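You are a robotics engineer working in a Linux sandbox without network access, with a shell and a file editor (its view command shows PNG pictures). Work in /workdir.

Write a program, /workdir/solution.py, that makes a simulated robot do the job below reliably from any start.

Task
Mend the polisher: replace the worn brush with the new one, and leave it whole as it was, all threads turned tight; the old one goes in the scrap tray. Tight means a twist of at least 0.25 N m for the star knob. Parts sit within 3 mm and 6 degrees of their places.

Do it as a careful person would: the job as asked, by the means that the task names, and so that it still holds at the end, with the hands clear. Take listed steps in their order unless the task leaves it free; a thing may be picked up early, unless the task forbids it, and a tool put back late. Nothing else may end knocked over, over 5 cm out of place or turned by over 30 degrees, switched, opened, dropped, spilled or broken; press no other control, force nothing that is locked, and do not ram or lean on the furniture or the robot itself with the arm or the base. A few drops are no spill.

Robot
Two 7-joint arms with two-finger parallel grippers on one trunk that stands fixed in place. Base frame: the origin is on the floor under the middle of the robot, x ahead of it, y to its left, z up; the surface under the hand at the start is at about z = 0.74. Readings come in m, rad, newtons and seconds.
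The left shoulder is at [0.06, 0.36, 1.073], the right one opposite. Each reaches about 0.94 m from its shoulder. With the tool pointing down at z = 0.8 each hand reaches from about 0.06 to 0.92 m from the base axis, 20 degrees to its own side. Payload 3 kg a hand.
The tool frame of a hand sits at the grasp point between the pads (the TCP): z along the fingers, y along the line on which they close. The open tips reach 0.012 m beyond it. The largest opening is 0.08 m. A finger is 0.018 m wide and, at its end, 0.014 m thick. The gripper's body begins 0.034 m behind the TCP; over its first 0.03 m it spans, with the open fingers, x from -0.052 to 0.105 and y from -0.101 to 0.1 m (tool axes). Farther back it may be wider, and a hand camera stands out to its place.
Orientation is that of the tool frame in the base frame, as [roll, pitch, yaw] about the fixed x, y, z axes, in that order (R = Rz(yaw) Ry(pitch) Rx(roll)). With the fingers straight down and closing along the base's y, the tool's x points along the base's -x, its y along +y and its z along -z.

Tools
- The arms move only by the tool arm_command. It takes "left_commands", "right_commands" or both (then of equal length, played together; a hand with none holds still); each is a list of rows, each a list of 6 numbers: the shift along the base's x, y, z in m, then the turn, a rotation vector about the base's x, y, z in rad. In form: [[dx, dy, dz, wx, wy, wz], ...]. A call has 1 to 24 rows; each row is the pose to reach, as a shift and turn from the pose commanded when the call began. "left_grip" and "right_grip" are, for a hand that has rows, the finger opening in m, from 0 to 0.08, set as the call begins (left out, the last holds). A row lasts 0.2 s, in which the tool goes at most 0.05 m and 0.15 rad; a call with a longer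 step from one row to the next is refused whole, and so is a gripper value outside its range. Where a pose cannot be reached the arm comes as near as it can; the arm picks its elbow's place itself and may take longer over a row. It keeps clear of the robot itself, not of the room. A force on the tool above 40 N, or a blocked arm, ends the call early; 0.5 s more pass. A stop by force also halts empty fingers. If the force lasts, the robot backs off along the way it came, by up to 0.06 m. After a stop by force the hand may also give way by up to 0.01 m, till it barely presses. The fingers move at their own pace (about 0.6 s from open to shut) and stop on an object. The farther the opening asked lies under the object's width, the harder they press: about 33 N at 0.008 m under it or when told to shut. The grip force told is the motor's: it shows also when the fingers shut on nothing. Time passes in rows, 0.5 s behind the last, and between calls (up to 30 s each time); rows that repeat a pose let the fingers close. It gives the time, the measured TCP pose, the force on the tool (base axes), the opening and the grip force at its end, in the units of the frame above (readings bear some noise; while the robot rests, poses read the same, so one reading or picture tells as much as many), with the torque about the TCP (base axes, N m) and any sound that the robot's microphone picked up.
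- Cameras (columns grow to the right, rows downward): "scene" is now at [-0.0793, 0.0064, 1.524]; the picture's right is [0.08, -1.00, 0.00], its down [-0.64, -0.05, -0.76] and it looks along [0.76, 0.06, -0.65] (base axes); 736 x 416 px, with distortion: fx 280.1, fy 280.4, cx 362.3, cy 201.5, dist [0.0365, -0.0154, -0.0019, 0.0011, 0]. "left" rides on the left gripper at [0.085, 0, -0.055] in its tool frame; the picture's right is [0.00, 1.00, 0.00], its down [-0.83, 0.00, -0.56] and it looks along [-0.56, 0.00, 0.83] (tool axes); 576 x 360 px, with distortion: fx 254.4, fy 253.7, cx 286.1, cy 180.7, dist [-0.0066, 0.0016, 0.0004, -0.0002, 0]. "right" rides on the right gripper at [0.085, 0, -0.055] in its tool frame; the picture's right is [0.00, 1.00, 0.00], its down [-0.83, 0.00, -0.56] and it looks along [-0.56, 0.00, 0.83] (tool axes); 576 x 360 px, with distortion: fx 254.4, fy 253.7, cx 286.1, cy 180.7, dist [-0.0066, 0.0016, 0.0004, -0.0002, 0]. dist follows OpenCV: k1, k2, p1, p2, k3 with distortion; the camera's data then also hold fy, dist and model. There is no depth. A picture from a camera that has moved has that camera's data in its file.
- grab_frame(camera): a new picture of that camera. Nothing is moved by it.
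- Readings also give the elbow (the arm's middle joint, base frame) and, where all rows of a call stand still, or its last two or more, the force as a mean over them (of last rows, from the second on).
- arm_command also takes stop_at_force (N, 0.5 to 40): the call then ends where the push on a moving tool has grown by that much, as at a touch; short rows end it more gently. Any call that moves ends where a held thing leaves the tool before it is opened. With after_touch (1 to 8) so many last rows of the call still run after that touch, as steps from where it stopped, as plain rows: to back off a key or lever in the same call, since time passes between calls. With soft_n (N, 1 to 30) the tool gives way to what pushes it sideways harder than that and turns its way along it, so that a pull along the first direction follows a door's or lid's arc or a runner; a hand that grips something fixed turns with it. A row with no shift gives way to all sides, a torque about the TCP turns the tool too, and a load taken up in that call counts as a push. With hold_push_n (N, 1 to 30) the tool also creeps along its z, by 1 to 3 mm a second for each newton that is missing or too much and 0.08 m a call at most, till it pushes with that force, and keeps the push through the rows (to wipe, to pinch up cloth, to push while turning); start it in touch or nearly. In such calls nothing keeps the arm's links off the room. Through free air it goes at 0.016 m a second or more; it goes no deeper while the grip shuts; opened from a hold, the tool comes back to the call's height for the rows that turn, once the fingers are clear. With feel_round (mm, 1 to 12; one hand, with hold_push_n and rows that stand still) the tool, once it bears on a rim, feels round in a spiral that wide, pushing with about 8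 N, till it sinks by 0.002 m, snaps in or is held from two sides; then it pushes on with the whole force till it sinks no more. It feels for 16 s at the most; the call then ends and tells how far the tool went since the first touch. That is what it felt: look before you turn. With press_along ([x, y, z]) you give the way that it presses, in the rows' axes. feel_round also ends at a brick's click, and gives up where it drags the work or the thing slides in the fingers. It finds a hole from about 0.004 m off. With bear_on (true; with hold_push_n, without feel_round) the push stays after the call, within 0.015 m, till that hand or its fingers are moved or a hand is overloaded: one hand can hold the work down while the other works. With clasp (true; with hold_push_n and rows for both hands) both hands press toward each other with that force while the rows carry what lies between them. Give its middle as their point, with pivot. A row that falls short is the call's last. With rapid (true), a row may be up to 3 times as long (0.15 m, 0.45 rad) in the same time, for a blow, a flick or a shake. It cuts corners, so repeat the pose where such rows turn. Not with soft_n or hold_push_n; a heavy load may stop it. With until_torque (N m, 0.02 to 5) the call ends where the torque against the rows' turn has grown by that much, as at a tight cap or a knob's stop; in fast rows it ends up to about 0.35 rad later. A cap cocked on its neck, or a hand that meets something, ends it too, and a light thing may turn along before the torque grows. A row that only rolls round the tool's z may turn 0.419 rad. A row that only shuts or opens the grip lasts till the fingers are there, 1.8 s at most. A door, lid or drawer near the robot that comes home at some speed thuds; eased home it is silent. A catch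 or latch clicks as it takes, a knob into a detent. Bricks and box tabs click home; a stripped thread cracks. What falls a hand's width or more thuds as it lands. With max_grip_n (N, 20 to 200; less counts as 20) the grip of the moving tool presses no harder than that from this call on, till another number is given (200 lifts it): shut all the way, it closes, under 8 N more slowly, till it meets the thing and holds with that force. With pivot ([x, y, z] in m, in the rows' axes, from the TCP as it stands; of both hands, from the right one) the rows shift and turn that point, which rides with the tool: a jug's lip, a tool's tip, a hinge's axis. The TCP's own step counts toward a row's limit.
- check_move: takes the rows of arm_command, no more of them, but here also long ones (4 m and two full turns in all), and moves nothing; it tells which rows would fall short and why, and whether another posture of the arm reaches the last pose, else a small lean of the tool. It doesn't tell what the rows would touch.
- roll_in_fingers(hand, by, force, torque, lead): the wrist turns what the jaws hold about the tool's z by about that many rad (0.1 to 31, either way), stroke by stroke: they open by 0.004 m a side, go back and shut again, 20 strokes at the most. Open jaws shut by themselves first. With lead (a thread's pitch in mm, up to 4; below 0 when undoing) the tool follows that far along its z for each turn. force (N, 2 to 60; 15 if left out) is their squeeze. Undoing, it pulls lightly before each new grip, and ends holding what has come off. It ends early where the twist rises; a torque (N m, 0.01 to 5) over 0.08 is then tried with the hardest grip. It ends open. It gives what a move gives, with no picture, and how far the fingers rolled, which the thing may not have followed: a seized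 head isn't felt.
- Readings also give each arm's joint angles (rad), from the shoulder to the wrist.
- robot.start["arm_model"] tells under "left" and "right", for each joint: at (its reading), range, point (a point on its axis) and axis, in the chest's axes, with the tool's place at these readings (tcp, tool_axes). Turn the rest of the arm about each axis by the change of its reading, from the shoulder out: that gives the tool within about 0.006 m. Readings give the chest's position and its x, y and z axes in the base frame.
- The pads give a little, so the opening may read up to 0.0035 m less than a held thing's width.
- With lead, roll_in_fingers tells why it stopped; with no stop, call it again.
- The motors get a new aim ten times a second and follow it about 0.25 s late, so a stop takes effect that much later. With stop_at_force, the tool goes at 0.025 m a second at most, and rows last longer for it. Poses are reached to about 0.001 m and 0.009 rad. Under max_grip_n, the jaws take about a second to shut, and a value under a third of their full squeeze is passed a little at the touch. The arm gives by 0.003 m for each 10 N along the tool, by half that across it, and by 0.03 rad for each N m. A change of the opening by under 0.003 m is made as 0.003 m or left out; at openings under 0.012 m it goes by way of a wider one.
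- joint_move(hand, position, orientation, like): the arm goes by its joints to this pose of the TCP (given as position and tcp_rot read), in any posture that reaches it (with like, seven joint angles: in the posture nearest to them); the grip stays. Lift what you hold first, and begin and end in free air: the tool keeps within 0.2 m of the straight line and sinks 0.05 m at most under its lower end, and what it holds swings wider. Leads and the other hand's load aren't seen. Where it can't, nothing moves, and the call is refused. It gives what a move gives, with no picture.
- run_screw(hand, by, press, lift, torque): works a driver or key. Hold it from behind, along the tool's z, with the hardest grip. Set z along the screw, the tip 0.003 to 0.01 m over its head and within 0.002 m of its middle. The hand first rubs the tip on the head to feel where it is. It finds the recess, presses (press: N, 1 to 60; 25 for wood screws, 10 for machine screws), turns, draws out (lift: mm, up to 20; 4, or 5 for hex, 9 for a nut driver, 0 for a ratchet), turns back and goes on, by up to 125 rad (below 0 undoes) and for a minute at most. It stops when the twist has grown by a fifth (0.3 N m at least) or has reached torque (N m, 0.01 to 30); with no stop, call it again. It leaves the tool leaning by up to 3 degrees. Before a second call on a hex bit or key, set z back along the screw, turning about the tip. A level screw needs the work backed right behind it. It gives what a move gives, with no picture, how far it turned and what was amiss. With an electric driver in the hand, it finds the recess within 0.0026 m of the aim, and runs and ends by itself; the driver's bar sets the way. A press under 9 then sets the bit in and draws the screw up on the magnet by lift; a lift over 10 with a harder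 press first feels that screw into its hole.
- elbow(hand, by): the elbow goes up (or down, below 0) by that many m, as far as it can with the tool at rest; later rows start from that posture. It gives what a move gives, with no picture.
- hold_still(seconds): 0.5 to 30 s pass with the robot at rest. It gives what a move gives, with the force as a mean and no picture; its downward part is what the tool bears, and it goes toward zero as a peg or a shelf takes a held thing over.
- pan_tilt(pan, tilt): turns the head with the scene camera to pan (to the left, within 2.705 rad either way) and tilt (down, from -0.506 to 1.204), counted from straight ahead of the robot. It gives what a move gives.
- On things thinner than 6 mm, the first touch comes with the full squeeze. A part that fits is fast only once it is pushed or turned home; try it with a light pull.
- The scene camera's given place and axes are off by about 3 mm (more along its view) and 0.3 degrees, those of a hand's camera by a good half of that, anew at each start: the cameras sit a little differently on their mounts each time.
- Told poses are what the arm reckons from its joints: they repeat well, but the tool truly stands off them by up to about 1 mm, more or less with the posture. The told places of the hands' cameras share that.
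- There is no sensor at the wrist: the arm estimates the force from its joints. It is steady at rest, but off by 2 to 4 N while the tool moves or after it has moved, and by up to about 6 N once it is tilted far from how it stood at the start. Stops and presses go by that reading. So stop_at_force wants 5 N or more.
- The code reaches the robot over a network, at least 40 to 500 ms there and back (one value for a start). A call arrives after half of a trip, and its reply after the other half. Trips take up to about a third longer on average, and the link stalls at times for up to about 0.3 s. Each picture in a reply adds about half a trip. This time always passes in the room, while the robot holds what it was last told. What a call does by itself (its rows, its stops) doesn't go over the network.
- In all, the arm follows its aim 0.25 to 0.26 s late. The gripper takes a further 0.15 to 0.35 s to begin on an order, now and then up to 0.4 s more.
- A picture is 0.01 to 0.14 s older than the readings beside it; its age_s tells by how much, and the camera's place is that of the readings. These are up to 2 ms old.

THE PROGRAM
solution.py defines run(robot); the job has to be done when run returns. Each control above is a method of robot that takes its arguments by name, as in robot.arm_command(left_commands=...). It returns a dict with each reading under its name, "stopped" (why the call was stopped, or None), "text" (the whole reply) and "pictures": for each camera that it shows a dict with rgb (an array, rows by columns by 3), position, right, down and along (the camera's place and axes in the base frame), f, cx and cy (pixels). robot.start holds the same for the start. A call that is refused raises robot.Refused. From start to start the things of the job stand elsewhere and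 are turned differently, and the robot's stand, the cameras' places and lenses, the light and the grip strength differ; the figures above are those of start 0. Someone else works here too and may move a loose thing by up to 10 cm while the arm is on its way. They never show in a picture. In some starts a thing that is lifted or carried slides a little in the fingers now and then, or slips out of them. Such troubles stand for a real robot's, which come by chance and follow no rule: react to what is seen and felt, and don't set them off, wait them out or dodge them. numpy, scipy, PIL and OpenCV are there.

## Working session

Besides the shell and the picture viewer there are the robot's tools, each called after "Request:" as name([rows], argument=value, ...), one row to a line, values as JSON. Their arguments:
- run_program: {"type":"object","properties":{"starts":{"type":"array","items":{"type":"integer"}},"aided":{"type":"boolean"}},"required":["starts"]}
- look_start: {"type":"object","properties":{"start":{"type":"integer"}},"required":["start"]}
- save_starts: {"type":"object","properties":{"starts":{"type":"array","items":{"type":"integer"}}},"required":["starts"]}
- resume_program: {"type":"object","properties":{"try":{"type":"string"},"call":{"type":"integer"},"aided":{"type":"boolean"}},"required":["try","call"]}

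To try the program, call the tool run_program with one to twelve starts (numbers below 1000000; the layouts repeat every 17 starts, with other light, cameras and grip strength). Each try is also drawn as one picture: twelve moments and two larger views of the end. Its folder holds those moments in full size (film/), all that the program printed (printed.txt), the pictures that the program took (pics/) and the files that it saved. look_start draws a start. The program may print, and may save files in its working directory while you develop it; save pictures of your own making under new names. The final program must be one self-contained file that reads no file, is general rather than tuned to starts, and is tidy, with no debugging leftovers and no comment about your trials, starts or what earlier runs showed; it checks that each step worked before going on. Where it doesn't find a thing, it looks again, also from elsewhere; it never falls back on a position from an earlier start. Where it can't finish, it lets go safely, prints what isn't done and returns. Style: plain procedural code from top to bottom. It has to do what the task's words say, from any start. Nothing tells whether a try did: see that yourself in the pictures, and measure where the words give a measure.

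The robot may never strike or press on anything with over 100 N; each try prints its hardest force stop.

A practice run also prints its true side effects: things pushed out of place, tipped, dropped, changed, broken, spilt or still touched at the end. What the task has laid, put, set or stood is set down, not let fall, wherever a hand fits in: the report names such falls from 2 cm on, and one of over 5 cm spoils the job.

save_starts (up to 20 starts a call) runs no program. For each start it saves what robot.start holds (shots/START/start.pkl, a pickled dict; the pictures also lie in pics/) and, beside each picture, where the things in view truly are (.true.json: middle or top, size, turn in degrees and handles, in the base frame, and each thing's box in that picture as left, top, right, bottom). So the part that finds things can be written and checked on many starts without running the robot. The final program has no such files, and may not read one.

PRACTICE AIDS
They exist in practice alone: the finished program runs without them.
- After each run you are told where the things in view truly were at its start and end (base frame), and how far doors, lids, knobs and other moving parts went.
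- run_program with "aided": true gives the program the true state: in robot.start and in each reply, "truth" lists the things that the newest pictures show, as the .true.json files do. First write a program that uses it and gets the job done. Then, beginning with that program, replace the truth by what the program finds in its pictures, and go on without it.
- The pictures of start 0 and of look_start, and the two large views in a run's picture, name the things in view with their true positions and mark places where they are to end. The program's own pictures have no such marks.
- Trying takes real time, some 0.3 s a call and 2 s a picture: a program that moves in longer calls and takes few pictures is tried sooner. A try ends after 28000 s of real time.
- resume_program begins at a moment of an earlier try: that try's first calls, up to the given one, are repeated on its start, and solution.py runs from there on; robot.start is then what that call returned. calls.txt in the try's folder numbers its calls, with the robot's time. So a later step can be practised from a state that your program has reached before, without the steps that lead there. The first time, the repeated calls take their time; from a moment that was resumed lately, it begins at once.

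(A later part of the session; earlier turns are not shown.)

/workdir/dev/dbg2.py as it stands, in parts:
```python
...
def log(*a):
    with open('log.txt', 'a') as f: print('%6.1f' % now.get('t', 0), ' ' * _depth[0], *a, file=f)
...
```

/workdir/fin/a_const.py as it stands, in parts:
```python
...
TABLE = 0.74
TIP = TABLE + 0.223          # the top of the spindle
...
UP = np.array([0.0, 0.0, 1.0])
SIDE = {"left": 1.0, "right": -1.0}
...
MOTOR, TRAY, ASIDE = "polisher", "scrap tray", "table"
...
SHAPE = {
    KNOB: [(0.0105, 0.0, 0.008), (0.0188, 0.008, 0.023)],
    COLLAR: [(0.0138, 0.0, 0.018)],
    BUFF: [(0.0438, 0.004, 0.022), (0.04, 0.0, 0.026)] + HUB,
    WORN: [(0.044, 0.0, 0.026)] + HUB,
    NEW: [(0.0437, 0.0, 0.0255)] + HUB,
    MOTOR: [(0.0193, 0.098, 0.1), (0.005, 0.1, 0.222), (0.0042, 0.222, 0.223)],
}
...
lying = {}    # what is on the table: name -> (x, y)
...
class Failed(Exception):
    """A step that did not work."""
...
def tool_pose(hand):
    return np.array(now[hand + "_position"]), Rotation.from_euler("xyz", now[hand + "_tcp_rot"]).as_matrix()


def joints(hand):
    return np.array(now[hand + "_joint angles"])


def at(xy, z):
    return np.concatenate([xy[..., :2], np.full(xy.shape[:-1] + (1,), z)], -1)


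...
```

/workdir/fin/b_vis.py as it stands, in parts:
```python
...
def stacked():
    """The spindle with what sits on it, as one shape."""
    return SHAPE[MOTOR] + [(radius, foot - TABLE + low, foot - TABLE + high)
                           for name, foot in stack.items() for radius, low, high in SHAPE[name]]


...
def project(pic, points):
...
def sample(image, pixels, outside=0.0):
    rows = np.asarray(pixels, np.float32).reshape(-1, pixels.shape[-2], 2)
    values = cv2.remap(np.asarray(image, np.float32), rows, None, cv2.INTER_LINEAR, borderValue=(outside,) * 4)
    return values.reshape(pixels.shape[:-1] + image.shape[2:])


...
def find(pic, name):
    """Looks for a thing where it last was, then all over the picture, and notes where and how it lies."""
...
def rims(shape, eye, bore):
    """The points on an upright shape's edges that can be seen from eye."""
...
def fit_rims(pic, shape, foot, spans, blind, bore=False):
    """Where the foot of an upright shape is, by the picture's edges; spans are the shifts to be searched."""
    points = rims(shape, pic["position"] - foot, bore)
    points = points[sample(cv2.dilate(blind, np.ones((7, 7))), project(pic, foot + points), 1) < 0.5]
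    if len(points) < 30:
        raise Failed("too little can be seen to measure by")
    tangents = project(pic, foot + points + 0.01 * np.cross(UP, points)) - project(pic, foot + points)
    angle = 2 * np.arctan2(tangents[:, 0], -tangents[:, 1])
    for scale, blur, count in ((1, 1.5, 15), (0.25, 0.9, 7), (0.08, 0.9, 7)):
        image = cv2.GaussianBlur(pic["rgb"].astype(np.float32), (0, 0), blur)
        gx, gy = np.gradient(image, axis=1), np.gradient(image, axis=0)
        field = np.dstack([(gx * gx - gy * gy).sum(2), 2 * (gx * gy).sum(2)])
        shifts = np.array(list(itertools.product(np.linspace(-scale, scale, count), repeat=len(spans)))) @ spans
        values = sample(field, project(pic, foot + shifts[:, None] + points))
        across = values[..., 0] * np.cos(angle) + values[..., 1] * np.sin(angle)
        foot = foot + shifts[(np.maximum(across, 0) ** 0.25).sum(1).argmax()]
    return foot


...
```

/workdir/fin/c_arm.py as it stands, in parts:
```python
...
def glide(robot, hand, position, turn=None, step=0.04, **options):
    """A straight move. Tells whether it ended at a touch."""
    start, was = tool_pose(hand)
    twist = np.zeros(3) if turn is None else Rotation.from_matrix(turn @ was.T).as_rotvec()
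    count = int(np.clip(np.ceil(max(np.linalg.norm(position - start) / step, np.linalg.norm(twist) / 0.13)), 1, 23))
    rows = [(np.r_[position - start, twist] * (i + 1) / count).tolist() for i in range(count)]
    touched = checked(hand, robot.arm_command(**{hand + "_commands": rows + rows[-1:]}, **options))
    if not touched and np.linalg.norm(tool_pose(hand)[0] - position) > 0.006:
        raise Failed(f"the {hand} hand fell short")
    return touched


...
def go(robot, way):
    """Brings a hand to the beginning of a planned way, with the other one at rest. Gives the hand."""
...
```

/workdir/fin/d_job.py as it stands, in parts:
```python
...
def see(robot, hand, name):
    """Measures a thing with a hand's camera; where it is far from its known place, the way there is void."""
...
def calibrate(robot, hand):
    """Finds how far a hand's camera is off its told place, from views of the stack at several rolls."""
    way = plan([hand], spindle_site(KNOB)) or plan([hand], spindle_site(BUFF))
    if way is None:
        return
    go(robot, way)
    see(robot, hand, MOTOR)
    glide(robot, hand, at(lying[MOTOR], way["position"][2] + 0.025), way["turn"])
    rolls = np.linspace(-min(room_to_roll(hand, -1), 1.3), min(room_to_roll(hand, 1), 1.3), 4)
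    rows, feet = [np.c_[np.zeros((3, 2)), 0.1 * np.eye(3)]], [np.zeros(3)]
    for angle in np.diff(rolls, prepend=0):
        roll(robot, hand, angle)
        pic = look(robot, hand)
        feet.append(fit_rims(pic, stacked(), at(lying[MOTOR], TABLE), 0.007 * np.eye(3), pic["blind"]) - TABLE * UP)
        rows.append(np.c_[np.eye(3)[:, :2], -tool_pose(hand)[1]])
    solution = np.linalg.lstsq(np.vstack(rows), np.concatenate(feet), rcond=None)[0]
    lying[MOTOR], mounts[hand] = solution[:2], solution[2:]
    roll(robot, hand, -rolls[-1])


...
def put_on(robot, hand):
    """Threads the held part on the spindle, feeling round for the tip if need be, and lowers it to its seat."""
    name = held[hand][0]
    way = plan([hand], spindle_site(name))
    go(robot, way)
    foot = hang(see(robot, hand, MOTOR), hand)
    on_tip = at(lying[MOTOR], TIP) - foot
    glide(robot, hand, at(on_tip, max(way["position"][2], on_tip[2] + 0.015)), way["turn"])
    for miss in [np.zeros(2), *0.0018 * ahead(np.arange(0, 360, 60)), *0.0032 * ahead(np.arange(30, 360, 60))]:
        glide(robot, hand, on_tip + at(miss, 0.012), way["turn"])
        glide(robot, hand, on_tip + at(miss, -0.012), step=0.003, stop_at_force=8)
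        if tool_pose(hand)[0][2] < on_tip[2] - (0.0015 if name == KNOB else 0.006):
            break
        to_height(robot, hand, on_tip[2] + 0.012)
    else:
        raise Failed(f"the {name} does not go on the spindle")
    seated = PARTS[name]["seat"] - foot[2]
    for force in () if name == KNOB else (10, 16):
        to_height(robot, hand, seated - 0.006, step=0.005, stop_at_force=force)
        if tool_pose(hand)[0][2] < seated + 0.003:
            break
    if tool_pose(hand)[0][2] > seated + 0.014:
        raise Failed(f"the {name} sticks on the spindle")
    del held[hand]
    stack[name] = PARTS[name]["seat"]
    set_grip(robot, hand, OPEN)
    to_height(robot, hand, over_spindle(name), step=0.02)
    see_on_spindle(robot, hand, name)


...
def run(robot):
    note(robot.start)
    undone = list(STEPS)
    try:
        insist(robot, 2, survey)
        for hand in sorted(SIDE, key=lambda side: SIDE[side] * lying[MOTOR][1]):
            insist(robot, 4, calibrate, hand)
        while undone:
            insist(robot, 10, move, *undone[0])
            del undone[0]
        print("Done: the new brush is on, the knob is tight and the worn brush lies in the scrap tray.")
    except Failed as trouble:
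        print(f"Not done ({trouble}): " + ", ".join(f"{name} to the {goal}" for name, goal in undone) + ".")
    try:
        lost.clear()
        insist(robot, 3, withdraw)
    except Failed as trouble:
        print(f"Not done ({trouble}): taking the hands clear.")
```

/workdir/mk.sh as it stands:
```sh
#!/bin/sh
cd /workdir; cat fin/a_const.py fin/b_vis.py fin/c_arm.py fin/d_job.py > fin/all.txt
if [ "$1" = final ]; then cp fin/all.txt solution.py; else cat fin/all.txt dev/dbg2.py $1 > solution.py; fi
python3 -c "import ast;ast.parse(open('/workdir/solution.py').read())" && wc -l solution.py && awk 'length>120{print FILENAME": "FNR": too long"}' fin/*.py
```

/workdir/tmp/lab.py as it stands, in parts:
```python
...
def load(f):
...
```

```bash
cd /workdir && for s in 108 109 104 114 117 12; do echo "== $s"; grep -v ' look ' runs/013_start$s/log.txt | grep -E 'polisher at|hang|!!|guard 8|rolled|text|mount|outline|take_off|put_on' | sed -e 's/ true tilt.*//' -e 's/ F \[[^]]*\]//' | cut -c1-130 | awk '{$1=$1};1' | awk '/guard 8/{n++; next} {if(n){print "   pokes " n; n=0}; print}' ; done | head -330
```

```text
== 108
4.3 polisher at [0.8012, 0.1178] [34.0, 0.0] err [10.2, -1.2]
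8.6 polisher at [0.7886, 0.1203] [34.0, 0.0] err [-2.4, 1.3]
17.6 mount [1.5, 1.0, -1.6] polisher at [0.7893, 0.1198] [34.0, 0.0] err [-1.7, 0.8]
25.1 polisher at [0.79, 0.1186] [35.0, 0.0] err [-1.0, -0.4]
34.2 mount [0.8, 0.9, -3.3] polisher at [0.7904, 0.1188] [35.0, 0.0] err [-0.6, -0.2]
34.2 take_off ['star knob']
36.7 polisher at [0.7907, 0.1179] [34.0, 0.0] err [-0.3, -1.1]
   pokes 2
140.3 take_off ['brass collar']
144.4 polisher at [0.7904, 0.1164] [36.0, 0.0] err [-0.6, -0.6]
167.0 take_off ['wool buff']
170.6 polisher at [0.7899, 0.1156] [37.0, 0.0] err [-1.1, -1.4]
197.8 take_off ['worn brush']
204.6 polisher at [0.7886, 0.1175] [35.0, 0.0] err [-2.4, 0.5]
255.5 put_on ['left']
256.9 polisher at [0.7902, 0.1147] [40.0, 0.0] err [-0.8, -2.3]
256.9 hang [0.2, -0.9, 1.9] true [1.0, -0.7, 1.0]
   pokes 1
268.9 !! glide Failed('the left hand fell short')
307.1 put_on ['left']
308.6 polisher at [0.7902, 0.1144] [36.0, 0.0] err [-0.8, -2.6]
308.6 hang [0.4, -0.6, 0.7] true [1.1, -0.4, 0.2]
   pokes 1
322.6 polisher at [0.7901, 0.1161] [36.0, 0.0] err [-0.9, -0.9]
338.5 put_on ['left']
340.2 polisher at [0.7893, 0.114] [37.0, 0.0] err [-1.7, -3.0]
340.2 hang [0.3, -0.1, 0.2] true [0.9, 0.2, 0.1]
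   pokes 1
352.5 polisher at [0.7896, 0.1164] [37.0, 0.0] err [-1.4, -0.6]
367.8 put_on ['left']
371.7 polisher at [0.7901, 0.1164] [36.0, 0.0] err [-0.9, -0.6]
371.7 hang [0.0, -0.4, -0.3] true [0.4, 0.3, -0.7]
   pokes 1
381.1 polisher at [0.7907, 0.1164] [36.0, 0.0] err [-0.3, -0.6]
398.0 put_on ['left']
401.8 polisher at [0.7908, 0.1167] [36.0, 0.0] err [-0.2, -0.3]
401.8 hang [0.0, -1.2, 1.2] true [1.3, 0.5, 0.6]
   pokes 3
417.1 polisher at [0.7914, 0.1171] [35.0, 0.0] err [0.4, 0.1]
418.8 polisher at [0.792, 0.1174] [37.0, 0.0] err [1.0, 0.4]
   pokes 1
487.9 rolled 9.512 the twist at the wrist rose to the torque asked for
549.0 polisher at [0.7929, 0.1194] [34.0, 0.0] err [-0.1, -0.6]
== 109
3.1 polisher at [0.7866, 0.0052] [92.0, 0.0] err [21.6, 3.2]
8.7 polisher at [0.7645, 0.0007] [94.0, 0.0] err [-0.5, -1.3]
19.3 mount [0.9, 2.0, 1.6] polisher at [0.767, 0.0031] [94.0, 0.0] err [2.0, 1.1]
26.9 polisher at [0.7626, 0.0033] [96.0, 0.0] err [-2.4, 1.3]
38.4 mount [-2.9, 0.5, 2.3] polisher at [0.7645, 0.0029] [96.0, 0.0] err [-0.5, 0.9]
38.4 take_off ['star knob']
41.3 polisher at [0.7646, 0.0028] [6.0, 0.0] err [-0.4, 0.8]
   pokes 2
158.0 take_off ['brass collar']
163.7 polisher at [0.7658, 0.0046] [96.0, 0.0] err [-0.2, 0.6]
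189.0 take_off ['wool buff']
193.5 polisher at [0.7656, 0.0048] [95.0, 0.0] err [-0.4, 0.8]
225.5 take_off ['worn brush']
233.0 polisher at [0.7675, 0.0026] [6.0, 0.0] err [1.5, -1.4]
287.6 put_on ['left']
289.1 polisher at [0.7659, 0.0039] [2.0, 0.0] err [-0.1, -0.1]
289.1 hang [0.2, -0.7, 0.7] true [0.2, -1.1, -0.2]
   pokes 1
304.6 polisher at [0.7663, 0.0049] [6.0, 0.0] err [0.3, 0.9]
324.6 put_on ['left']
326.6 polisher at [0.7655, 0.0042] [98.0, 0.0] err [-0.5, 0.2]
326.6 hang [0.1, -0.5, -0.3] true [-0.4, -0.3, 0.1]
   pokes 1
340.2 polisher at [0.7663, 0.0052] [6.0, 0.0] err [0.3, 1.2]
357.9 put_on ['left']
362.0 polisher at [0.7661, 0.0047] [6.0, 0.0] err [0.1, 0.7]
362.0 hang [0.1, 0.1, -1.1] true [0.0, -0.1, -0.3]
   pokes 1
372.9 polisher at [0.7665, 0.0045] [6.0, 0.0] err [0.5, 0.5]
392.4 put_on ['left']
397.0 polisher at [0.7662, 0.0047] [6.0, 0.0] err [0.2, 0.7]
397.0 hang [0.5, 0.7, -1.4] true [-0.9, -0.2, -0.7]
   pokes 1
405.0 polisher at [0.766, 0.0044] [6.0, 0.0] err [0.0, 0.4]
407.2 polisher at [0.7661, 0.0043] [6.0, 0.0] err [0.1, 0.3]
   pokes 1
479.9 rolled 8.884 the twist at the wrist rose to the torque asked for
533.3 polisher at [0.7659, 0.0052] [94.0, 0.0] err [0.9, 1.2]
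== 104
4.5 polisher at [0.6084, -0.0155] [61.0, 0.0] err [13.4, 0.5]
9.5 polisher at [0.5953, -0.0159] [-30.0, 0.0] err [0.3, 0.1]
21.0 mount [0.8, 0.7, -1.6] polisher at [0.5954, -0.0154] [-30.0, 0.0] err [0.4, 0.6]
27.3 polisher at [0.5957, -0.0156] [60.0, 0.0] err [0.7, 0.4]
38.8 mount [2.4, 0.7, -4.1] polisher at [0.5947, -0.0157] [60.0, 0.0] err [-0.3, 0.3]
38.8 take_off ['star knob']
42.0 polisher at [0.5947, -0.0154] [60.0, 0.0] err [-0.3, 0.6]
   pokes 2
149.1 take_off ['brass collar']
155.9 polisher at [0.5948, -0.0149] [60.0, 0.0] err [-0.2, 1.1]
181.1 take_off ['wool buff']
188.0 polisher at [0.5943, -0.0164] [61.0, 0.0] err [-0.7, -0.4]
219.9 take_off ['worn brush']
226.7 polisher at [0.5965, -0.0249] [62.0, 0.0] err [1.5, -8.9]
281.9 put_on ['left']
284.5 polisher at [0.5865, -0.0194] [-34.0, 0.0] err [-8.5, -3.4]
284.5 hang [0.4, -0.0, 1.0] true [0.0, 0.4, -0.2]
   pokes 13
344.5 !! put_on Failed('the new brush does not go on the spindle')
384.9 put_on ['right']
386.8 polisher at [0.5924, -0.0247] [62.0, 0.0] err [-2.6, -8.7]
386.8 hang [-0.2, 0.4, 1.7] true [0.4, -0.4, -0.0]
   pokes 13
445.9 !! put_on Failed('the new brush does not go on the spindle')
485.2 put_on ['left']
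487.1 polisher at [0.5942, -0.0166] [62.0, 0.0] err [-0.8, -0.6]
487.1 hang [-0.7, -1.0, 0.2] true [-1.0, -1.2, 0.5]
   pokes 3
511.5 polisher at [0.5954, -0.0154] [59.0, 0.0] err [0.4, 0.6]
530.3 put_on ['left']
532.5 polisher at [0.5946, -0.0167] [62.0, 0.0] err [-0.4, -0.7]
532.5 hang [-0.3, 0.0, -1.1] true [0.1, -0.2, -0.8]
   pokes 1
546.1 polisher at [0.5955, -0.0154] [60.0, 0.0] err [0.5, 0.6]
568.6 put_on ['right']
572.8 polisher at [0.5953, -0.0153] [-31.0, 0.0] err [0.3, 0.7]
572.8 hang [-0.3, 0.0, 0.4] true [-0.6, -0.5, 0.5]
   pokes 4
597.8 polisher at [0.595, -0.015] [58.0, 0.0] err [0.0, 1.0]
615.3 !! grasp Failed('the star knob is not between the fingers')
623.3 outline star knob [0.442, 0.084] [101.0, 90.0] 0.0
623.3 outline star knob [0.453, 0.028] [115.0, 90.0] 0.74
642.2 put_on ['right']
645.4 polisher at [0.5949, -0.0152] [61.0, 0.0] err [-0.1, 0.8]
645.4 hang [-0.1, 0.1, 0.7] true [-0.3, 0.2, -0.5]
   pokes 5
670.4 polisher at [0.5944, -0.0147] [61.0, 0.0] err [-0.6, 1.3]
673.0 polisher at [0.5946, -0.0148] [61.0, 0.0] err [-0.4, 1.2]
   pokes 1
743.7 rolled 8.866 the twist at the wrist rose to the torque asked for
803.5 polisher at [0.5944, -0.0151] [-32.0, 0.0] err [-0.6, 0.9]
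== 114
3.4 polisher at [0.7139, 0.166] [-2.0, 0.0] err [22.9, 2.0]
9.0 polisher at [0.6913, 0.1626] [-4.0, 0.0] err [0.3, -1.4]
19.6 mount [0.2, 2.7, 2.5] polisher at [0.6948, 0.1657] [-4.0, 0.0] err [3.8, 1.7]
26.1 polisher at [0.6908, 0.1654] [85.0, 0.0] err [-0.2, 1.4]
37.3 mount [0.3, -1.0, -2.8] polisher at [0.6912, 0.1639] [85.0, 0.0] err [0.2, -0.1]
37.3 take_off ['star knob']
40.3 polisher at [0.6915, 0.1638] [85.0, 0.0] err [0.5, -0.2]
   pokes 2
149.8 take_off ['brass collar']
154.9 polisher at [0.6915, 0.1638] [-5.0, 0.0] err [0.5, -0.2]
181.3 take_off ['wool buff']
185.5 polisher at [0.692, 0.1636] [86.0, 0.0] err [1.0, -0.4]
216.9 take_off ['worn brush']
225.2 polisher at [0.6915, 0.1625] [85.0, 0.0] err [0.5, -1.5]
283.8 put_on ['left']
285.9 polisher at [0.6842, 0.1567] [-7.0, 0.0] err [-6.8, -7.3]
285.9 hang [-0.2, -0.9, 0.4] true [-0.3, -0.4, -0.1]
   pokes 13
345.9 !! put_on Failed('the new brush does not go on the spindle')
384.1 put_on ['left']
386.0 polisher at [0.6917, 0.1644] [-7.0, 0.0] err [0.7, 0.4]
386.0 hang [-1.0, -0.5, -0.1] true [-1.1, -0.3, -0.6]
   pokes 1
402.0 polisher at [0.6922, 0.164] [85.0, 0.0] err [1.2, 0.0]
420.8 put_on ['left']
423.6 polisher at [0.6916, 0.1637] [-7.0, 0.0] err [0.6, -0.3]
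423.6 hang [-0.5, -0.6, -1.6] true [-0.6, -0.4, -0.0]
   pokes 1
439.6 polisher at [0.6921, 0.1644] [86.0, 0.0] err [1.1, 0.4]
457.9 put_on ['left']
462.0 polisher at [0.6916, 0.1639] [86.0, 0.0] err [0.6, -0.1]
462.0 hang [0.4, 0.4, -1.1] true [-0.3, 1.4, 0.2]
   pokes 1
474.0 polisher at [0.6917, 0.1636] [85.0, 0.0] err [0.7, -0.4]
492.7 put_on ['left']
496.0 polisher at [0.6918, 0.1638] [85.0, 0.0] err [0.8, -0.2]
496.0 hang [0.4, 0.5, 0.2] true [0.3, 0.1, -0.3]
   pokes 1
503.8 polisher at [0.6918, 0.1637] [85.0, 0.0] err [0.8, -0.3]
506.1 polisher at [0.6918, 0.1638] [85.0, 0.0] err [0.8, -0.2]
   pokes 1
576.9 rolled 7.714 the twist at the wrist rose to the torque asked for
629.5 polisher at [0.6916, 0.1638] [85.0, 0.0] err [0.6, -0.2]
== 117
3.0 polisher at [0.789, -0.1645] [-37.0, 0.0] err [15.0, -1.5]
7.5 polisher at [0.7723, -0.1622] [53.0, 0.0] err [-1.7, 0.8]
16.7 mount [-1.6, 0.4, 3.7] polisher at [0.7731, -0.1634] [53.0, 0.0] err [-0.9, -0.4]
23.6 polisher at [0.776, -0.163] [50.0, 0.0] err [2.0, 0.0]
32.8 mount [2.2, 1.2, 0.0] polisher at [0.7736, -0.1631] [50.0, 0.0] err [-0.4, -0.1]
32.8 take_off ['star knob']
35.5 polisher at [0.7734, -0.163] [50.0, 0.0] err [-0.6, -0.0]
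   pokes 2
136.1 take_off ['brass collar']
142.4 polisher at [0.7735, -0.1626] [52.0, 0.0] err [-0.5, 0.4]
165.1 take_off ['wool buff']
169.1 polisher at [0.7743, -0.1632] [50.0, 0.0] err [0.3, -0.2]
196.3 take_off ['worn brush']
199.7 polisher at [0.7738, -0.1625] [50.0, 0.0] err [-0.2, 0.5]
248.7 put_on ['right']
250.8 polisher at [0.7743, -0.163] [49.0, 0.0] err [0.3, 0.0]
250.8 hang [-0.9, 0.8, 1.7] true [-0.9, 0.7, 0.3]
   pokes 1
264.8 polisher at [0.7735, -0.1623] [52.0, 0.0] err [-0.5, 0.7]
281.9 put_on ['right']
283.6 polisher at [0.7739, -0.1625] [53.0, 0.0] err [-0.1, 0.5]
283.6 hang [-0.8, 0.3, 0.2] true [-0.2, 0.2, -0.4]
   pokes 1
295.8 polisher at [0.7732, -0.1617] [52.0, 0.0] err [-0.8, 1.3]
311.1 put_on ['right']
314.8 polisher at [0.7736, -0.1627] [52.0, 0.0] err [-0.4, 0.3]
314.8 hang [0.0, 0.0, -1.9] true [-0.2, -0.4, -1.3]
   pokes 1
324.3 polisher at [0.7737, -0.1626] [52.0, 0.0] err [-0.3, 0.4]
340.8 put_on ['right']
343.9 polisher at [0.7739, -0.1627] [52.0, 0.0] err [-0.1, 0.3]
343.9 hang [0.3, -0.8, 1.2] true [1.3, -0.1, 0.4]
   pokes 5
366.8 polisher at [0.7733, -0.1623] [52.0, 0.0] err [-0.7, 0.7]
368.6 polisher at [0.7734, -0.1625] [52.0, 0.0] err [-0.6, 0.5]
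   pokes 1
432.4 rolled 11.414 the twist at the wrist rose to the torque asked for
504.1 polisher at [0.7739, -0.1651] [48.0, 0.0] err [-0.1, -0.1]
== 12
4.3 polisher at [0.7103, 0.17] [88.0, 0.0] err [19.3, 6.0]
10.6 polisher at [0.6922, 0.163] [88.0, 0.0] err [1.2, -1.0]
21.0 mount [0.8, 1.3, 0.0] polisher at [0.6941, 0.1659] [88.0, 0.0] err [3.1, 1.9]
27.8 polisher at [0.6914, 0.1667] [85.0, 0.0] err [0.4, 2.7]
38.7 mount [1.2, -1.6, -5.4] polisher at [0.6916, 0.1644] [85.0, 0.0] err [0.6, 0.4]
38.7 take_off ['star knob']
41.6 polisher at [0.6916, 0.1643] [85.0, 0.0] err [0.6, 0.3]
   pokes 2
149.6 take_off ['brass collar']
154.7 polisher at [0.6921, 0.1643] [85.0, 0.0] err [1.1, 0.3]
181.0 take_off ['wool buff']
185.2 polisher at [0.6915, 0.1644] [86.0, 0.0] err [0.5, 0.4]
216.7 take_off ['worn brush']
224.8 polisher at [0.6894, 0.1628] [85.0, 0.0] err [-1.6, -1.2]
281.2 put_on ['left']
283.2 polisher at [0.6919, 0.164] [83.0, 0.0] err [0.9, -0.0]
283.2 hang [0.3, -0.6, 1.5] true [0.5, 0.8, 0.2]
   pokes 1
298.9 polisher at [0.6916, 0.1634] [85.0, 0.0] err [0.6, -0.6]
317.8 put_on ['left']
320.6 polisher at [0.6912, 0.1639] [-7.0, 0.0] err [0.2, -0.1]
320.6 hang [0.1, 0.0, -0.1] true [0.5, 0.3, -0.3]
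   pokes 1
334.7 polisher at [0.6912, 0.1632] [85.0, 0.0] err [0.2, -0.8]
351.8 put_on ['left']
356.0 polisher at [0.6918, 0.1636] [86.0, 0.0] err [0.8, -0.4]
356.0 hang [0.1, 0.1, 0.4] true [-0.4, 0.3, 0.9]
   pokes 1
367.1 polisher at [0.6918, 0.164] [86.0, 0.0] err [0.8, 0.0]
387.3 put_on ['left']
390.5 polisher at [0.692, 0.164] [84.0, 0.0] err [1.0, -0.0]
390.5 hang [0.5, 0.8, 0.4] true [0.4, 0.1, -0.8]
   pokes 1
398.4 polisher at [0.6916, 0.1638] [86.0, 0.0] err [0.6, -0.2]
400.6 polisher at [0.6918, 0.1638] [86.0, 0.0] err [0.8, -0.2]
   pokes 1
467.6 rolled 7.854 the twist at the wrist rose to the torque asked for
509.0 polisher at [0.6916, 0.1632] [85.0, 0.0] err [0.6, -0.8]
```

```bash
cd /workdir && cat tmp/lab.py; grep -B1 -E 'polisher at.*err \[(-8.5|1.5, -8.9|-2.6, -8.7|-6.8)' runs/013_start104/log.txt runs/013_start114/log.txt | grep look; grep -A40 '255.5  *put_on' runs/013_start108/log.txt | cut -c1-180 | head -24
```

```text
import pickle,glob,sys,time
exec(''.join(open('/workdir/fin/'+f).read() for f in ('a_const.py','b_vis.py','c_arm.py','d_job.py')))
np.set_printoptions(precision=4,suppress=True,linewidth=170)
ARM=pickle.load(open('/workdir/shots/0/start.pkl','rb'))['arm_model']
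def load(f):
    d=pickle.load(open(f,'rb')); now.clear(); now['arm_model']=ARM; now.update(d['now']); cam=f.split('/')[-1].split('_')[1]
    T={t['name']:t for t in now.get('truth',[])}
    for x in (lying,turned,stack,held,mounts,room): x.clear()
    if 'state' in d:
        for x,v in zip((lying,turned,stack,held,mounts,room),d['state']): x.update(v)
        return prepared(d['pic'],cam),cam,T
    if 'upright shoe polisher' in T:
        t=T['upright shoe polisher']; lying[MOTOR]=np.array(t['centre'][:2]); turned[MOTOR]=(t['yaw'],0)
    if 'shine scrap' in T: t=T['shine scrap']; lying[TRAY]=np.array(t['top'][:2]); turned[TRAY]=(t['yaw'],0)
    for n in (WORN,NEW,BUFF,COLLAR,KNOB):
        if n in T:
            c=np.array(T[n]['centre']); foot=c-UP*PARTS[n]['height']/2
            if cam in SIDE and now[cam+'_grasp_force']>10 and now[cam+'_opening']>0.02 and np.linalg.norm(c-tool_pose(cam)[0])<0.03:
                held[cam]=(n,tool_pose(cam)[1].T@(foot-tool_pose(cam)[0]))
            elif c[2]<0.8: lying[n]=c[:2]; turned[n]=(0,0)
            elif abs(foot[2]-PARTS[n]['seat'])<0.012: stack[n]=foot[2]
    return prepared(d['pic'],cam),cam,T
def draw(img,pic,clouds,col):
    m=silhouette(pic,clouds); cs=cv2.findContours(m,cv2.RETR_LIST,cv2.CHAIN_APPROX_NONE)[0]; cv2.drawContours(img,cs,-1,col,1)
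runs/013_start104/log.txt- 226.7     look 021_right_-straddle-see_on_spindle-see
runs/013_start104/log.txt- 284.5     look 027_left_put_on-see
runs/013_start104/log.txt- 386.8     look 032_right_put_on-see
runs/013_start114/log.txt- 285.9     look 027_left_put_on-see
 255.5   put_on ['left']
 256.9    went left 270 [-0.1, 0.7, 0.0, 1.3, 0.9, 1.3, 1.2]
 256.9     look 027_left_put_on-see
 256.9    polisher at [0.7902, 0.1147] [40.0, 0.0] err [-0.8, -2.3] true tilt 0
 256.9    hang [0.2, -0.9, 1.9] true [1.0, -0.7, 1.0]
 262.4    guard 8 free [0.7902, 0.1165, 0.9921] F [1.7, 1.5, -0.1] op 0.0305 aim [0.79, 0.1155, 0.9921]
 263.6    guard 10 touch [0.7899, 0.1164, 0.9865] F [0.1, 1.5, -1.0] op 0.0305 aim [0.7902, 0.1165, 0.8751]
 268.9     !! glide Failed('the left hand fell short')
 268.9  let_go []
 271.3   set_down ['left', 'table', 48]
 274.5    went left 300 [-0.3, 0.3, -0.2, 2.1, 1.1, 1.1, 1.0]
 283.4    guard 6 touch [0.6971, 0.4001, 0.7823] F [-0.3, 1.6, 1.1] op 0.0305 aim [0.697, 0.3998, 0.7706]
 284.4    guard 6 touch [0.6972, 0.4001, 0.7823] F [0.3, 0.7, 0.8] op 0.0305 aim [0.6971, 0.4001, 0.745]
 289.9     look 028_left_let_go-set_down-see
 289.9    new brush at [0.6972, 0.4008] [0.0, 0.0] err [-0.8, 0.8] true tilt 0
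 289.9  move ['new brush', 'polisher']
 289.9   pick ['new brush']
 292.8     went left 315 [-0.2, 0.1, -0.2, 2.3, 1.2, 0.8, 1.0]
 292.8      look 029_left_pick-inspect-see
 292.8     new brush at [0.6972, 0.3981] [0.0, 0.0] err [-0.8, -1.9] true tilt 0
 294.5      look 030_left_pick-inspect-see
 294.5     new brush at [0.6979, 0.3988] [0.0, 0.0] err [-0.1, -1.2] true tilt 0
 297.1      look 031_left_pick-inspect-see
 297.1     new brush at [0.6979, 0.4001] [0.0, 0.0] err [-0.1, 0.1] true tilt 0
```

```bash
cd /workdir && cat tmp/v.py | head -20; python3 tmp/v.py tmp/m.png 1 2 runs/013_start104/021_right_-straddle-see_on_spindle-see.png runs/013_start104/027_left_put_on-see.png runs/013_start104/032_right_put_on-see.png runs/013_start114/027_left_put_on-see.png
```

```text
import cv2,sys,numpy as np
# v.py out scale cols files...
out,s,cols=sys.argv[1],float(sys.argv[2]),int(sys.argv[3])
ims=[]
for f in sys.argv[4:]:
    crop=None
    if ':' in f: f,c=f.split(':'); crop=[int(x) for x in c.split(',')]
    i=cv2.imread(f)
    if crop: i=i[crop[1]:crop[3],crop[0]:crop[2]]
    i=cv2.resize(i,None,fx=s,fy=s,interpolation=cv2.INTER_CUBIC if s>1 else cv2.INTER_AREA)
    cv2.putText(i,f.split('/')[-1][:-4],(4,14),0,0.5,(0,0,255),1); ims.append(i)
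H=max(i.shape[0] for i in ims);W=max(i.shape[1] for i in ims)
ims=[cv2.copyMakeBorder(i,0,H-i.shape[0],0,W-i.shape[1],0) for i in ims]
while len(ims)%cols: ims.append(np.zeros_like(ims[0]))
cv2.imwrite(out,np.vstack([np.hstack(ims[r:r+cols]) for r in range(0,len(ims),cols)]))
```

View /workdir/tmp/m.png

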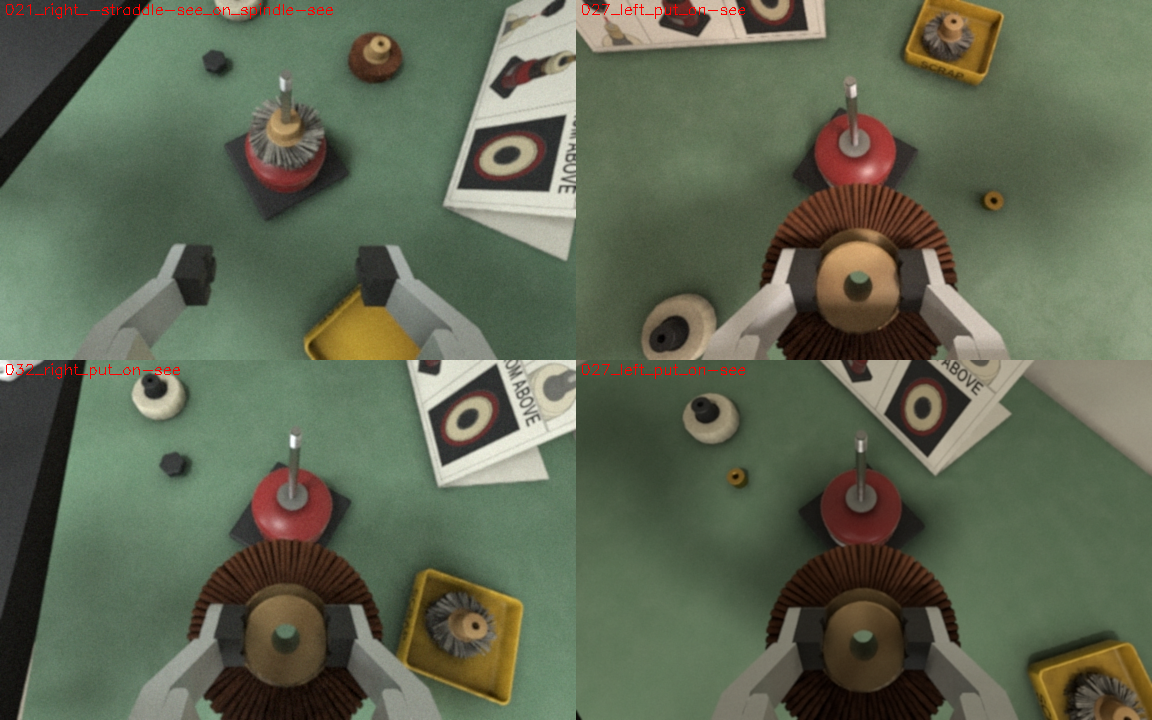

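```bash
cd /workdir && cat > tmp/t20.py <<'E'
exec(open('/workdir/tmp/lab.py').read())
ims=[]
for f in ['runs/013_start104/021_right_-straddle-see_on_spindle-see','runs/013_start104/027_left_put_on-see','runs/013_start104/032_right_put_on-see','runs/013_start114/027_left_put_on-see']:
    pic,cam,T=load(f+'.pkl')
    t=np.array(T['upright shoe polisher']['centre'][:2])
    find(pic,MOTOR); o=lying[MOTOR].copy()
    r=fit_rims(pic, stacked(), at(lying[MOTOR], TABLE), 0.01 * np.eye(3)[:2], pic["blind"])
    print(f[-30:],(o-t)*1e3,(r[:2]-t)*1e3)
    S=6;c=project(pic,at(t,TABLE+0.15)[None])[0].astype(int)
    im=cv2.resize(pic['rgb'][:,:,::-1],None,fx=S,fy=S,interpolation=cv2.INTER_CUBIC)
    for foot,col in ((r,(0,0,255)),(at(t,TABLE),(0,255,0))):
        for p in project(pic,foot+rims(stacked(),pic['position']-foot,False)): cv2.circle(im,tuple(int(x) for x in (p+0.5)*S-0.5),1,col,-1)
    ims.append(im[(c[1]-60)*S:(c[1]+60)*S,(c[0]-30)*S:(c[0]+30)*S])
cv2.imwrite('tmp/m.png',np.hstack(ims))
E
python3 tmp/t20.py
```

```text
t_-straddle-see_on_spindle-see [-0.7488 -1.4887] [ 1.5131 -8.8983]
3_start104/027_left_put_on-see [ 2.5631 -0.4983] [-8.5369 -3.3554]
_start104/032_right_put_on-see [-1.1869  2.9446] [-2.6155 -8.7221]
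3_start114/027_left_put_on-see [2.6399 2.7216] [-6.7934 -7.2784]
```

View /workdir/tmp/m.png

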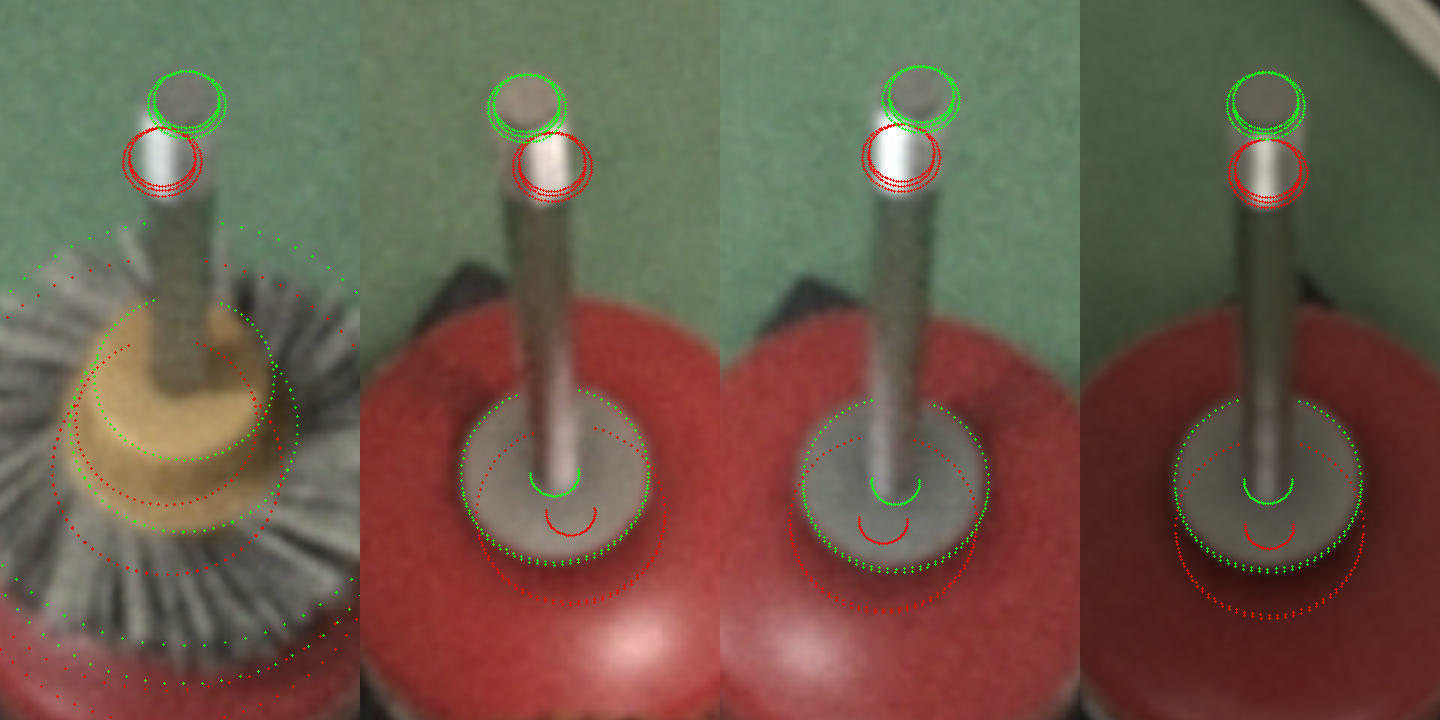

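```bash
cd /workdir && cat > tmp/t21.py <<'E'
exec(open('/workdir/tmp/lab.py').read())
from multiprocessing import Pool
def fit_rims2(pic, shape, foot, spans, blind, bore=False,p=0.0,e=0.25):
    points = rims(shape, pic["position"] - foot, bore)
    points = points[sample(cv2.dilate(blind, np.ones((7, 7))), project(pic, foot + points), 1) < 0.5]
    w=np.minimum(np.linalg.norm(points[:,:2],axis=1),0.02)**p
    tangents = project(pic, foot + points + 0.01 * np.cross(UP, points)) - project(pic, foot + points)
    angle = 2 * np.arctan2(tangents[:, 0], -tangents[:, 1])
    for scale, blur, count in ((1, 1.5, 15), (0.25, 0.9, 7), (0.08, 0.9, 7)):
        image = cv2.GaussianBlur(pic["rgb"].astype(np.float32), (0, 0), blur)
        gx, gy = np.gradient(image, axis=1), np.gradient(image, axis=0)
        field = np.dstack([(gx * gx - gy * gy).sum(2), 2 * (gx * gy).sum(2)])
        shifts = np.array(list(itertools.product(np.linspace(-scale, scale, count), repeat=len(spans)))) @ spans
        values = sample(field, project(pic, foot + shifts[:, None] + points))
        across = values[..., 0] * np.cos(angle) + values[..., 1] * np.sin(angle)
        foot = foot + shifts[((np.maximum(across, 0) ** e)@w).argmax()]
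    return foot
M0=list(SHAPE[MOTOR]); M1=[(0.0193,0.098,0.1),(0.0048,0.1,0.223)]
V=[(M0,0),(M0,1),(M1,0),(M1,0.5),(M1,1)]
def one(f):
    pic,cam,T=load(f)
    if 'upright shoe polisher' not in T or cam not in mounts: return
    t=np.array(T['upright shoe polisher']['centre'][:2])
    SHAPE[MOTOR]=M0
    find(pic,MOTOR); o=lying[MOTOR].copy(); out=[]
    for m,p in V:
        SHAPE[MOTOR]=m
        out.append((fit_rims2(pic, stacked(), at(o, TABLE), 0.01 * np.eye(3)[:2], pic["blind"],p=p)[:2]-t)*1e3)
    return f,len(stack),abs(tool_pose(cam)[1][2,2])<0.9,cam in held,np.array(out),(o-t)*1e3
fs=sorted(f for f in glob.glob('runs/013*/*.pkl') if f.endswith('put_on-see.pkl') or 'spindle-see' in f)
R=[r for r in Pool(8).map(one,fs) if r]
for key in sorted({r[1:4] for r in R}):
    E=np.array([np.linalg.norm(r[4],axis=1) for r in R if r[1:4]==key]); print(key,len(E),'mean',E.mean(0).round(1),'max',E.max(0).round(1), 'outline max',max(np.linalg.norm(r[5]) for r in R if r[1:4]==key).round(1))
E
nproc; time python3 tmp/t21.py
```

```text
2
(0, np.True_, True) 10 mean [3.7 1.3 1.2 1.1 1.2] max [10.   2.7  2.3  2.4  2.5] outline max 5.7
(1, np.True_, False) 12 mean [2.  1.2 1.4 1.3 1.3] max [9.  2.4 2.8 2.8 2.8] outline max 6.4
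(1, np.True_, True) 6 mean [1.  0.9 0.9 0.9 0.9] max [3.4 3.3 3.3 3.3 3.3] outline max 3.5
(2, np.False_, True) 6 mean [0.8 0.8 0.8 0.8 0.7] max [1.  1.  1.3 1.3 1.1] outline max 2.7
(2, np.True_, False) 12 mean [1.1 1.  0.9 0.9 1. ] max [1.8 1.8 1.8 1.8 1.8] outline max 2.0
(3, np.False_, False) 12 mean [0.8 0.8 0.7 0.7 0.7] max [1.1 1.1 0.9 0.9 0.9] outline max 4.8
(3, np.False_, True) 6 mean [0.7 0.6 0.7 0.6 0.6] max [1.  0.8 1.2 0.8 0.8] outline max 3.1
(4, np.False_, False) 24 mean [0.8 0.8 0.8 0.8 0.8] max [1.5 1.5 1.5 1.5 1.5] outline max 4.0
real	0m18.067s
user	0m29.171s
sys	0m4.887s
```

```bash
cd /workdir && sed -i 's/MOTOR: \[(0.0193, 0.098, 0.1), (0.005, 0.1, 0.222), (0.0042, 0.222, 0.223)\]/MOTOR: [(0.0193, 0.098, 0.1), (0.0048, 0.1, 0.223)]/' fin/a_const.py && python3 - <<'E'
import re
p='/workdir/fin/b_vis.py'; s=open(p).read()
s=s.replace("""    angle = 2 * np.arctan2(tangents[:, 0], -tangents[:, 1])
""","""    angle = 2 * np.arctan2(tangents[:, 0], -tangents[:, 1])
    weights = np.minimum(np.linalg.norm(points[:, :2], axis=1), 0.02) ** 0.5
""").replace("foot = foot + shifts[(np.maximum(across, 0) ** 0.25).sum(1).argmax()]","foot = foot + shifts[(np.maximum(across, 0) ** 0.25 @ weights).argmax()]")
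open(p,'w').write(s)
E
cat > tmp/t22.py <<'E'
exec(open('/workdir/tmp/lab.py').read())
for s in sys.argv[1:]:
  for hand in SIDE:
    fs=sorted(glob.glob(f'runs/{s}/*_{hand}_calibrate.pkl'))
    rows, feet = [np.c_[np.zeros((3, 2)), 0.1 * np.eye(3)]], [np.zeros(3)]
    for f in fs:
        pic,cam,T=load(f); t=np.array(T['upright shoe polisher']['centre'][:2])
        feet.append(fit_rims(pic, stacked(), at(lying[MOTOR], TABLE), 0.007 * np.eye(3), pic["blind"]) - TABLE * UP)
        rows.append(np.c_[np.eye(3)[:, :2], -tool_pose(hand)[1]])
        print('   ',((feet[-1]-at(t,0))*1e3).round(1), 'q7',joints(hand)[6], 'tz',tool_pose(hand)[1][:,2].round(3), (tool_pose(hand)[0]-at(t,TIP)).round(4))
    A=np.vstack(rows);b=np.concatenate(feet);x=np.linalg.lstsq(A,b,rcond=None)[0]
    print(s,hand,'err',((x[:2]-t)*1e3).round(1),'mount',(x[2:]*1e3).round(1),'res',np.abs((A@x-b)[3:]*1e3).max().round(1))
E
python3 tmp/t22.py 013_start114 013_start12 013_start108 013_start109
```

```text
    [-0.4  0.8 -3. ] q7 1.325 tz [-0.006 -0.003 -1.   ] [0.0005 0.0012 0.0687]
    [-0.   0.8 -2.5] q7 0.473 tz [-0.01  -0.003 -1.   ] [0.0005 0.0014 0.0686]
    [ 1.1  0.2 -3.5] q7 -0.375 tz [-0.007 -0.011 -1.   ] [0.0003 0.0022 0.0684]
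    [ 1.3 -0.4 -2.3] q7 -1.206 tz [-0.004 -0.005 -1.   ] [0.0005 0.0011 0.069 ]
013_start114 left err [ 0.2 -0.1] mount [ 0.3 -1.  -2.8] res 0.7
    [ 2.7 -1.4  0.8] q7 0.456 tz [ 0.003  0.739 -0.673] [ 0.0005 -0.0022  0.0927]
    [ 2.7 -1.4 -2.8] q7 0.876 tz [ 0.004  0.741 -0.671] [-0.0005 -0.0011  0.0929]
    [ 1.5 -1.4  1.4] q7 1.292 tz [ 0.003  0.743 -0.67 ] [-0.0004 -0.0015  0.0924]
    [ 1.1 -0.8  2.7] q7 1.707 tz [ 0.003  0.744 -0.668] [ 0.0002 -0.0011  0.0935]
013_start114 right err [3.8 1.7] mount [0.2 2.7 2.5] res 2.9
    [-0.2  2.3 -5.8] q7 1.321 tz [ 0.001 -0.001 -1.   ] [0.0006 0.0029 0.0697]
    [ 1.4  2.1 -5.4] q7 0.471 tz [-0.002 -0.002 -1.   ] [0.0006 0.0029 0.0693]
    [ 2.8  0.5 -6.4] q7 -0.36 tz [ 0.004 -0.001 -1.   ] [0.0006 0.0031 0.0698]
    [ 2.4 -0.5 -4.2] q7 -1.199 tz [-0. -0. -1.] [0.0005 0.0034 0.069 ]
013_start12 left err [0.7 0.4] mount [ 1.1 -1.6 -5.4] res 1.2
    [ 3.   1.8 -0.2] q7 0.466 tz [ 0.002  0.741 -0.672] [ 0.0017 -0.0017  0.0942]
    [ 3.2  1.  -3.4] q7 0.871 tz [ 0.006  0.743 -0.67 ] [ 0.0016 -0.0013  0.0932]
    [ 2.4  0.8 -1. ] q7 1.288 tz [ 0.005  0.745 -0.667] [ 0.0017 -0.0018  0.0935]
    [2.  0.8 1. ] q7 1.709 tz [ 0.004  0.743 -0.67 ] [ 0.0019 -0.0022  0.0935]
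013_start12 right err [3.1 1.9] mount [0.8 1.3 0. ] res 2.3
    [ 0.6 -0.8 -2.6] q7 1.04 tz [ 0.003  0.003 -1.   ] [-0.0007  0.0002  0.0668]
    [ 0.6 -0.6 -4.4] q7 0.202 tz [ 0.002  0.003 -1.   ] [-0.0009 -0.0003  0.0672]
    [-1.  -1.2 -3.4] q7 -0.625 tz [ 0.003  0.002 -1.   ] [-0.001  -0.0004  0.068 ]
    [-1.8 -0.9 -3. ] q7 -1.461 tz [ 0.006  0.    -1.   ] [-0.0009  0.      0.0675]
013_start108 left err [-0.6 -0.2] mount [ 0.8  0.9 -3.3] res 1.0
    [-1.2 -0.5 -3.8] q7 -3.103 tz [ 0.739  0.001 -0.673] [-0.0029  0.0007  0.093 ]
    [-1.6  0.9 -0.3] q7 -2.267 tz [ 0.739  0.005 -0.674] [-0.0025  0.0011  0.0934]
    [-1.6  2.7 -2. ] q7 -1.452 tz [ 0.734 -0.001 -0.679] [-0.0014  0.0015  0.093 ]
    [ 0.   2.8 -0.9] q7 -0.623 tz [ 0.738 -0.003 -0.675] [-0.0022  0.0015  0.0929]
013_start108 right err [-1.7  0.8] mount [ 1.5  1.  -1.6] res 2.1
    [-2.2 -1.5  2.9] q7 1.239 tz [ 0.    -0.005 -1.   ] [-0.0024  0.0023  0.0681]
    [-3.4  0.7  3.2] q7 0.382 tz [-0.003 -0.005 -1.   ] [-0.0024  0.0019  0.0694]
    [-2.6  2.9  1.8] q7 -0.468 tz [ 0.002 -0.005 -1.   ] [-0.0023  0.0016  0.0685]
    [-0.2  3.9  2.1] q7 -1.321 tz [-0.001 -0.004 -1.   ] [-0.0026  0.0015  0.0691]
013_start109 left err [-0.5  0.9] mount [-2.9  0.5  2.5] res 0.7
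    [ 1.5 -1.2 -0.6] q7 0.361 tz [ 0.191  0.724 -0.663] [ 0.0001 -0.0022  0.0921]
    [ 1.1 -1.3 -0.8] q7 0.794 tz [ 0.19   0.722 -0.665] [-0.0006 -0.0017  0.0924]
    [-0.1 -0.9 -1.3] q7 1.203 tz [ 0.194  0.724 -0.662] [-0.0009 -0.0021  0.0927]
    [-0.3 -0.2  1.4] q7 1.632 tz [ 0.191  0.725 -0.662] [-0.0007 -0.0023  0.0927]
013_start109 right err [2.1 1. ] mount [0.9 2.1 1.5] res 1.1
```

```bash
cd /workdir && python3 - <<'E'
p='/workdir/fin/c_arm.py'; s=open(p).read()
old="""    if not touched and np.linalg.norm(tool_pose(hand)[0] - position) > 0.006:
        raise Failed(f"the {hand} hand fell short")
    return touched
"""
new="""    short = np.linalg.norm(tool_pose(hand)[0] - position) > 0.006
    if short and "stop_at_force" not in options:
        raise Failed(f"the {hand} hand fell short")
    return touched or short
"""
assert old in s; s=s.replace(old,new); open(p,'w').write(s)
p='/workdir/fin/d_job.py'; s=open(p).read()
old="""    go(robot, way)
    see(robot, hand, MOTOR)
    glide(robot, hand, at(lying[MOTOR], way["position"][2] + 0.025), way["turn"])
"""
new="""    go(robot, way)
    known = lying[MOTOR]
    see(robot, hand, MOTOR)
    trust = 1.0 if mounts and np.linalg.norm(lying[MOTOR] - known) < 0.006 else 0.0
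    glide(robot, hand, at(lying[MOTOR], way["position"][2] + 0.025), way["turn"])
"""
assert old in s; s=s.replace(old,new)
old="""    rows, feet = [np.c_[np.zeros((3, 2)), 0.1 * np.eye(3)]], [np.zeros(3)]
"""
new="""    rows, feet = [np.diag([trust, trust, 0.25, 0.25, 0.25])], [np.r_[trust * known, 0, 0, 0]]
"""
assert old in s; s=s.replace(old,new)
old="key=lambda side: SIDE[side] * lying[MOTOR][1]"; assert old in s
s=s.replace(old,"key=lambda side: -SIDE[side] * lying[MOTOR][1]")
old="step=0.003, stop_at_force=8)"; assert old in s
s=s.replace(old,"step=0.003, stop_at_force=12)")
open(p,'w').write(s)
E
./mk.sh; cat > tmp/sum.sh <<'E'
#!/bin/sh
# sum.sh rundir...
for d in "$@"; do echo "== $d"; grep -v ' look ' $d/log.txt | grep -E 'polisher at|hang|!!|guard 12 touch|rolled|text|mount|outline|take_off|put_on|turn_over|locate|two views|Error|Trace' | sed -e 's/ true tilt 0//' -e 's/ F \[[^]]*\]//' -e 's/polisher at .* err/P/' | cut -c1-130 | awk '{$1=$1};1' | awk '/guard 12/{n++; next} {if(n){printf " pokes %d |", n; n=0}; if ($2=="P"||$2=="hang") {$1=""; printf "%s |", $0} else printf "\n%s |", $0} END{print ""}'; done
E
chmod +x tmp/sum.sh
```

```text
1043 solution.py
```

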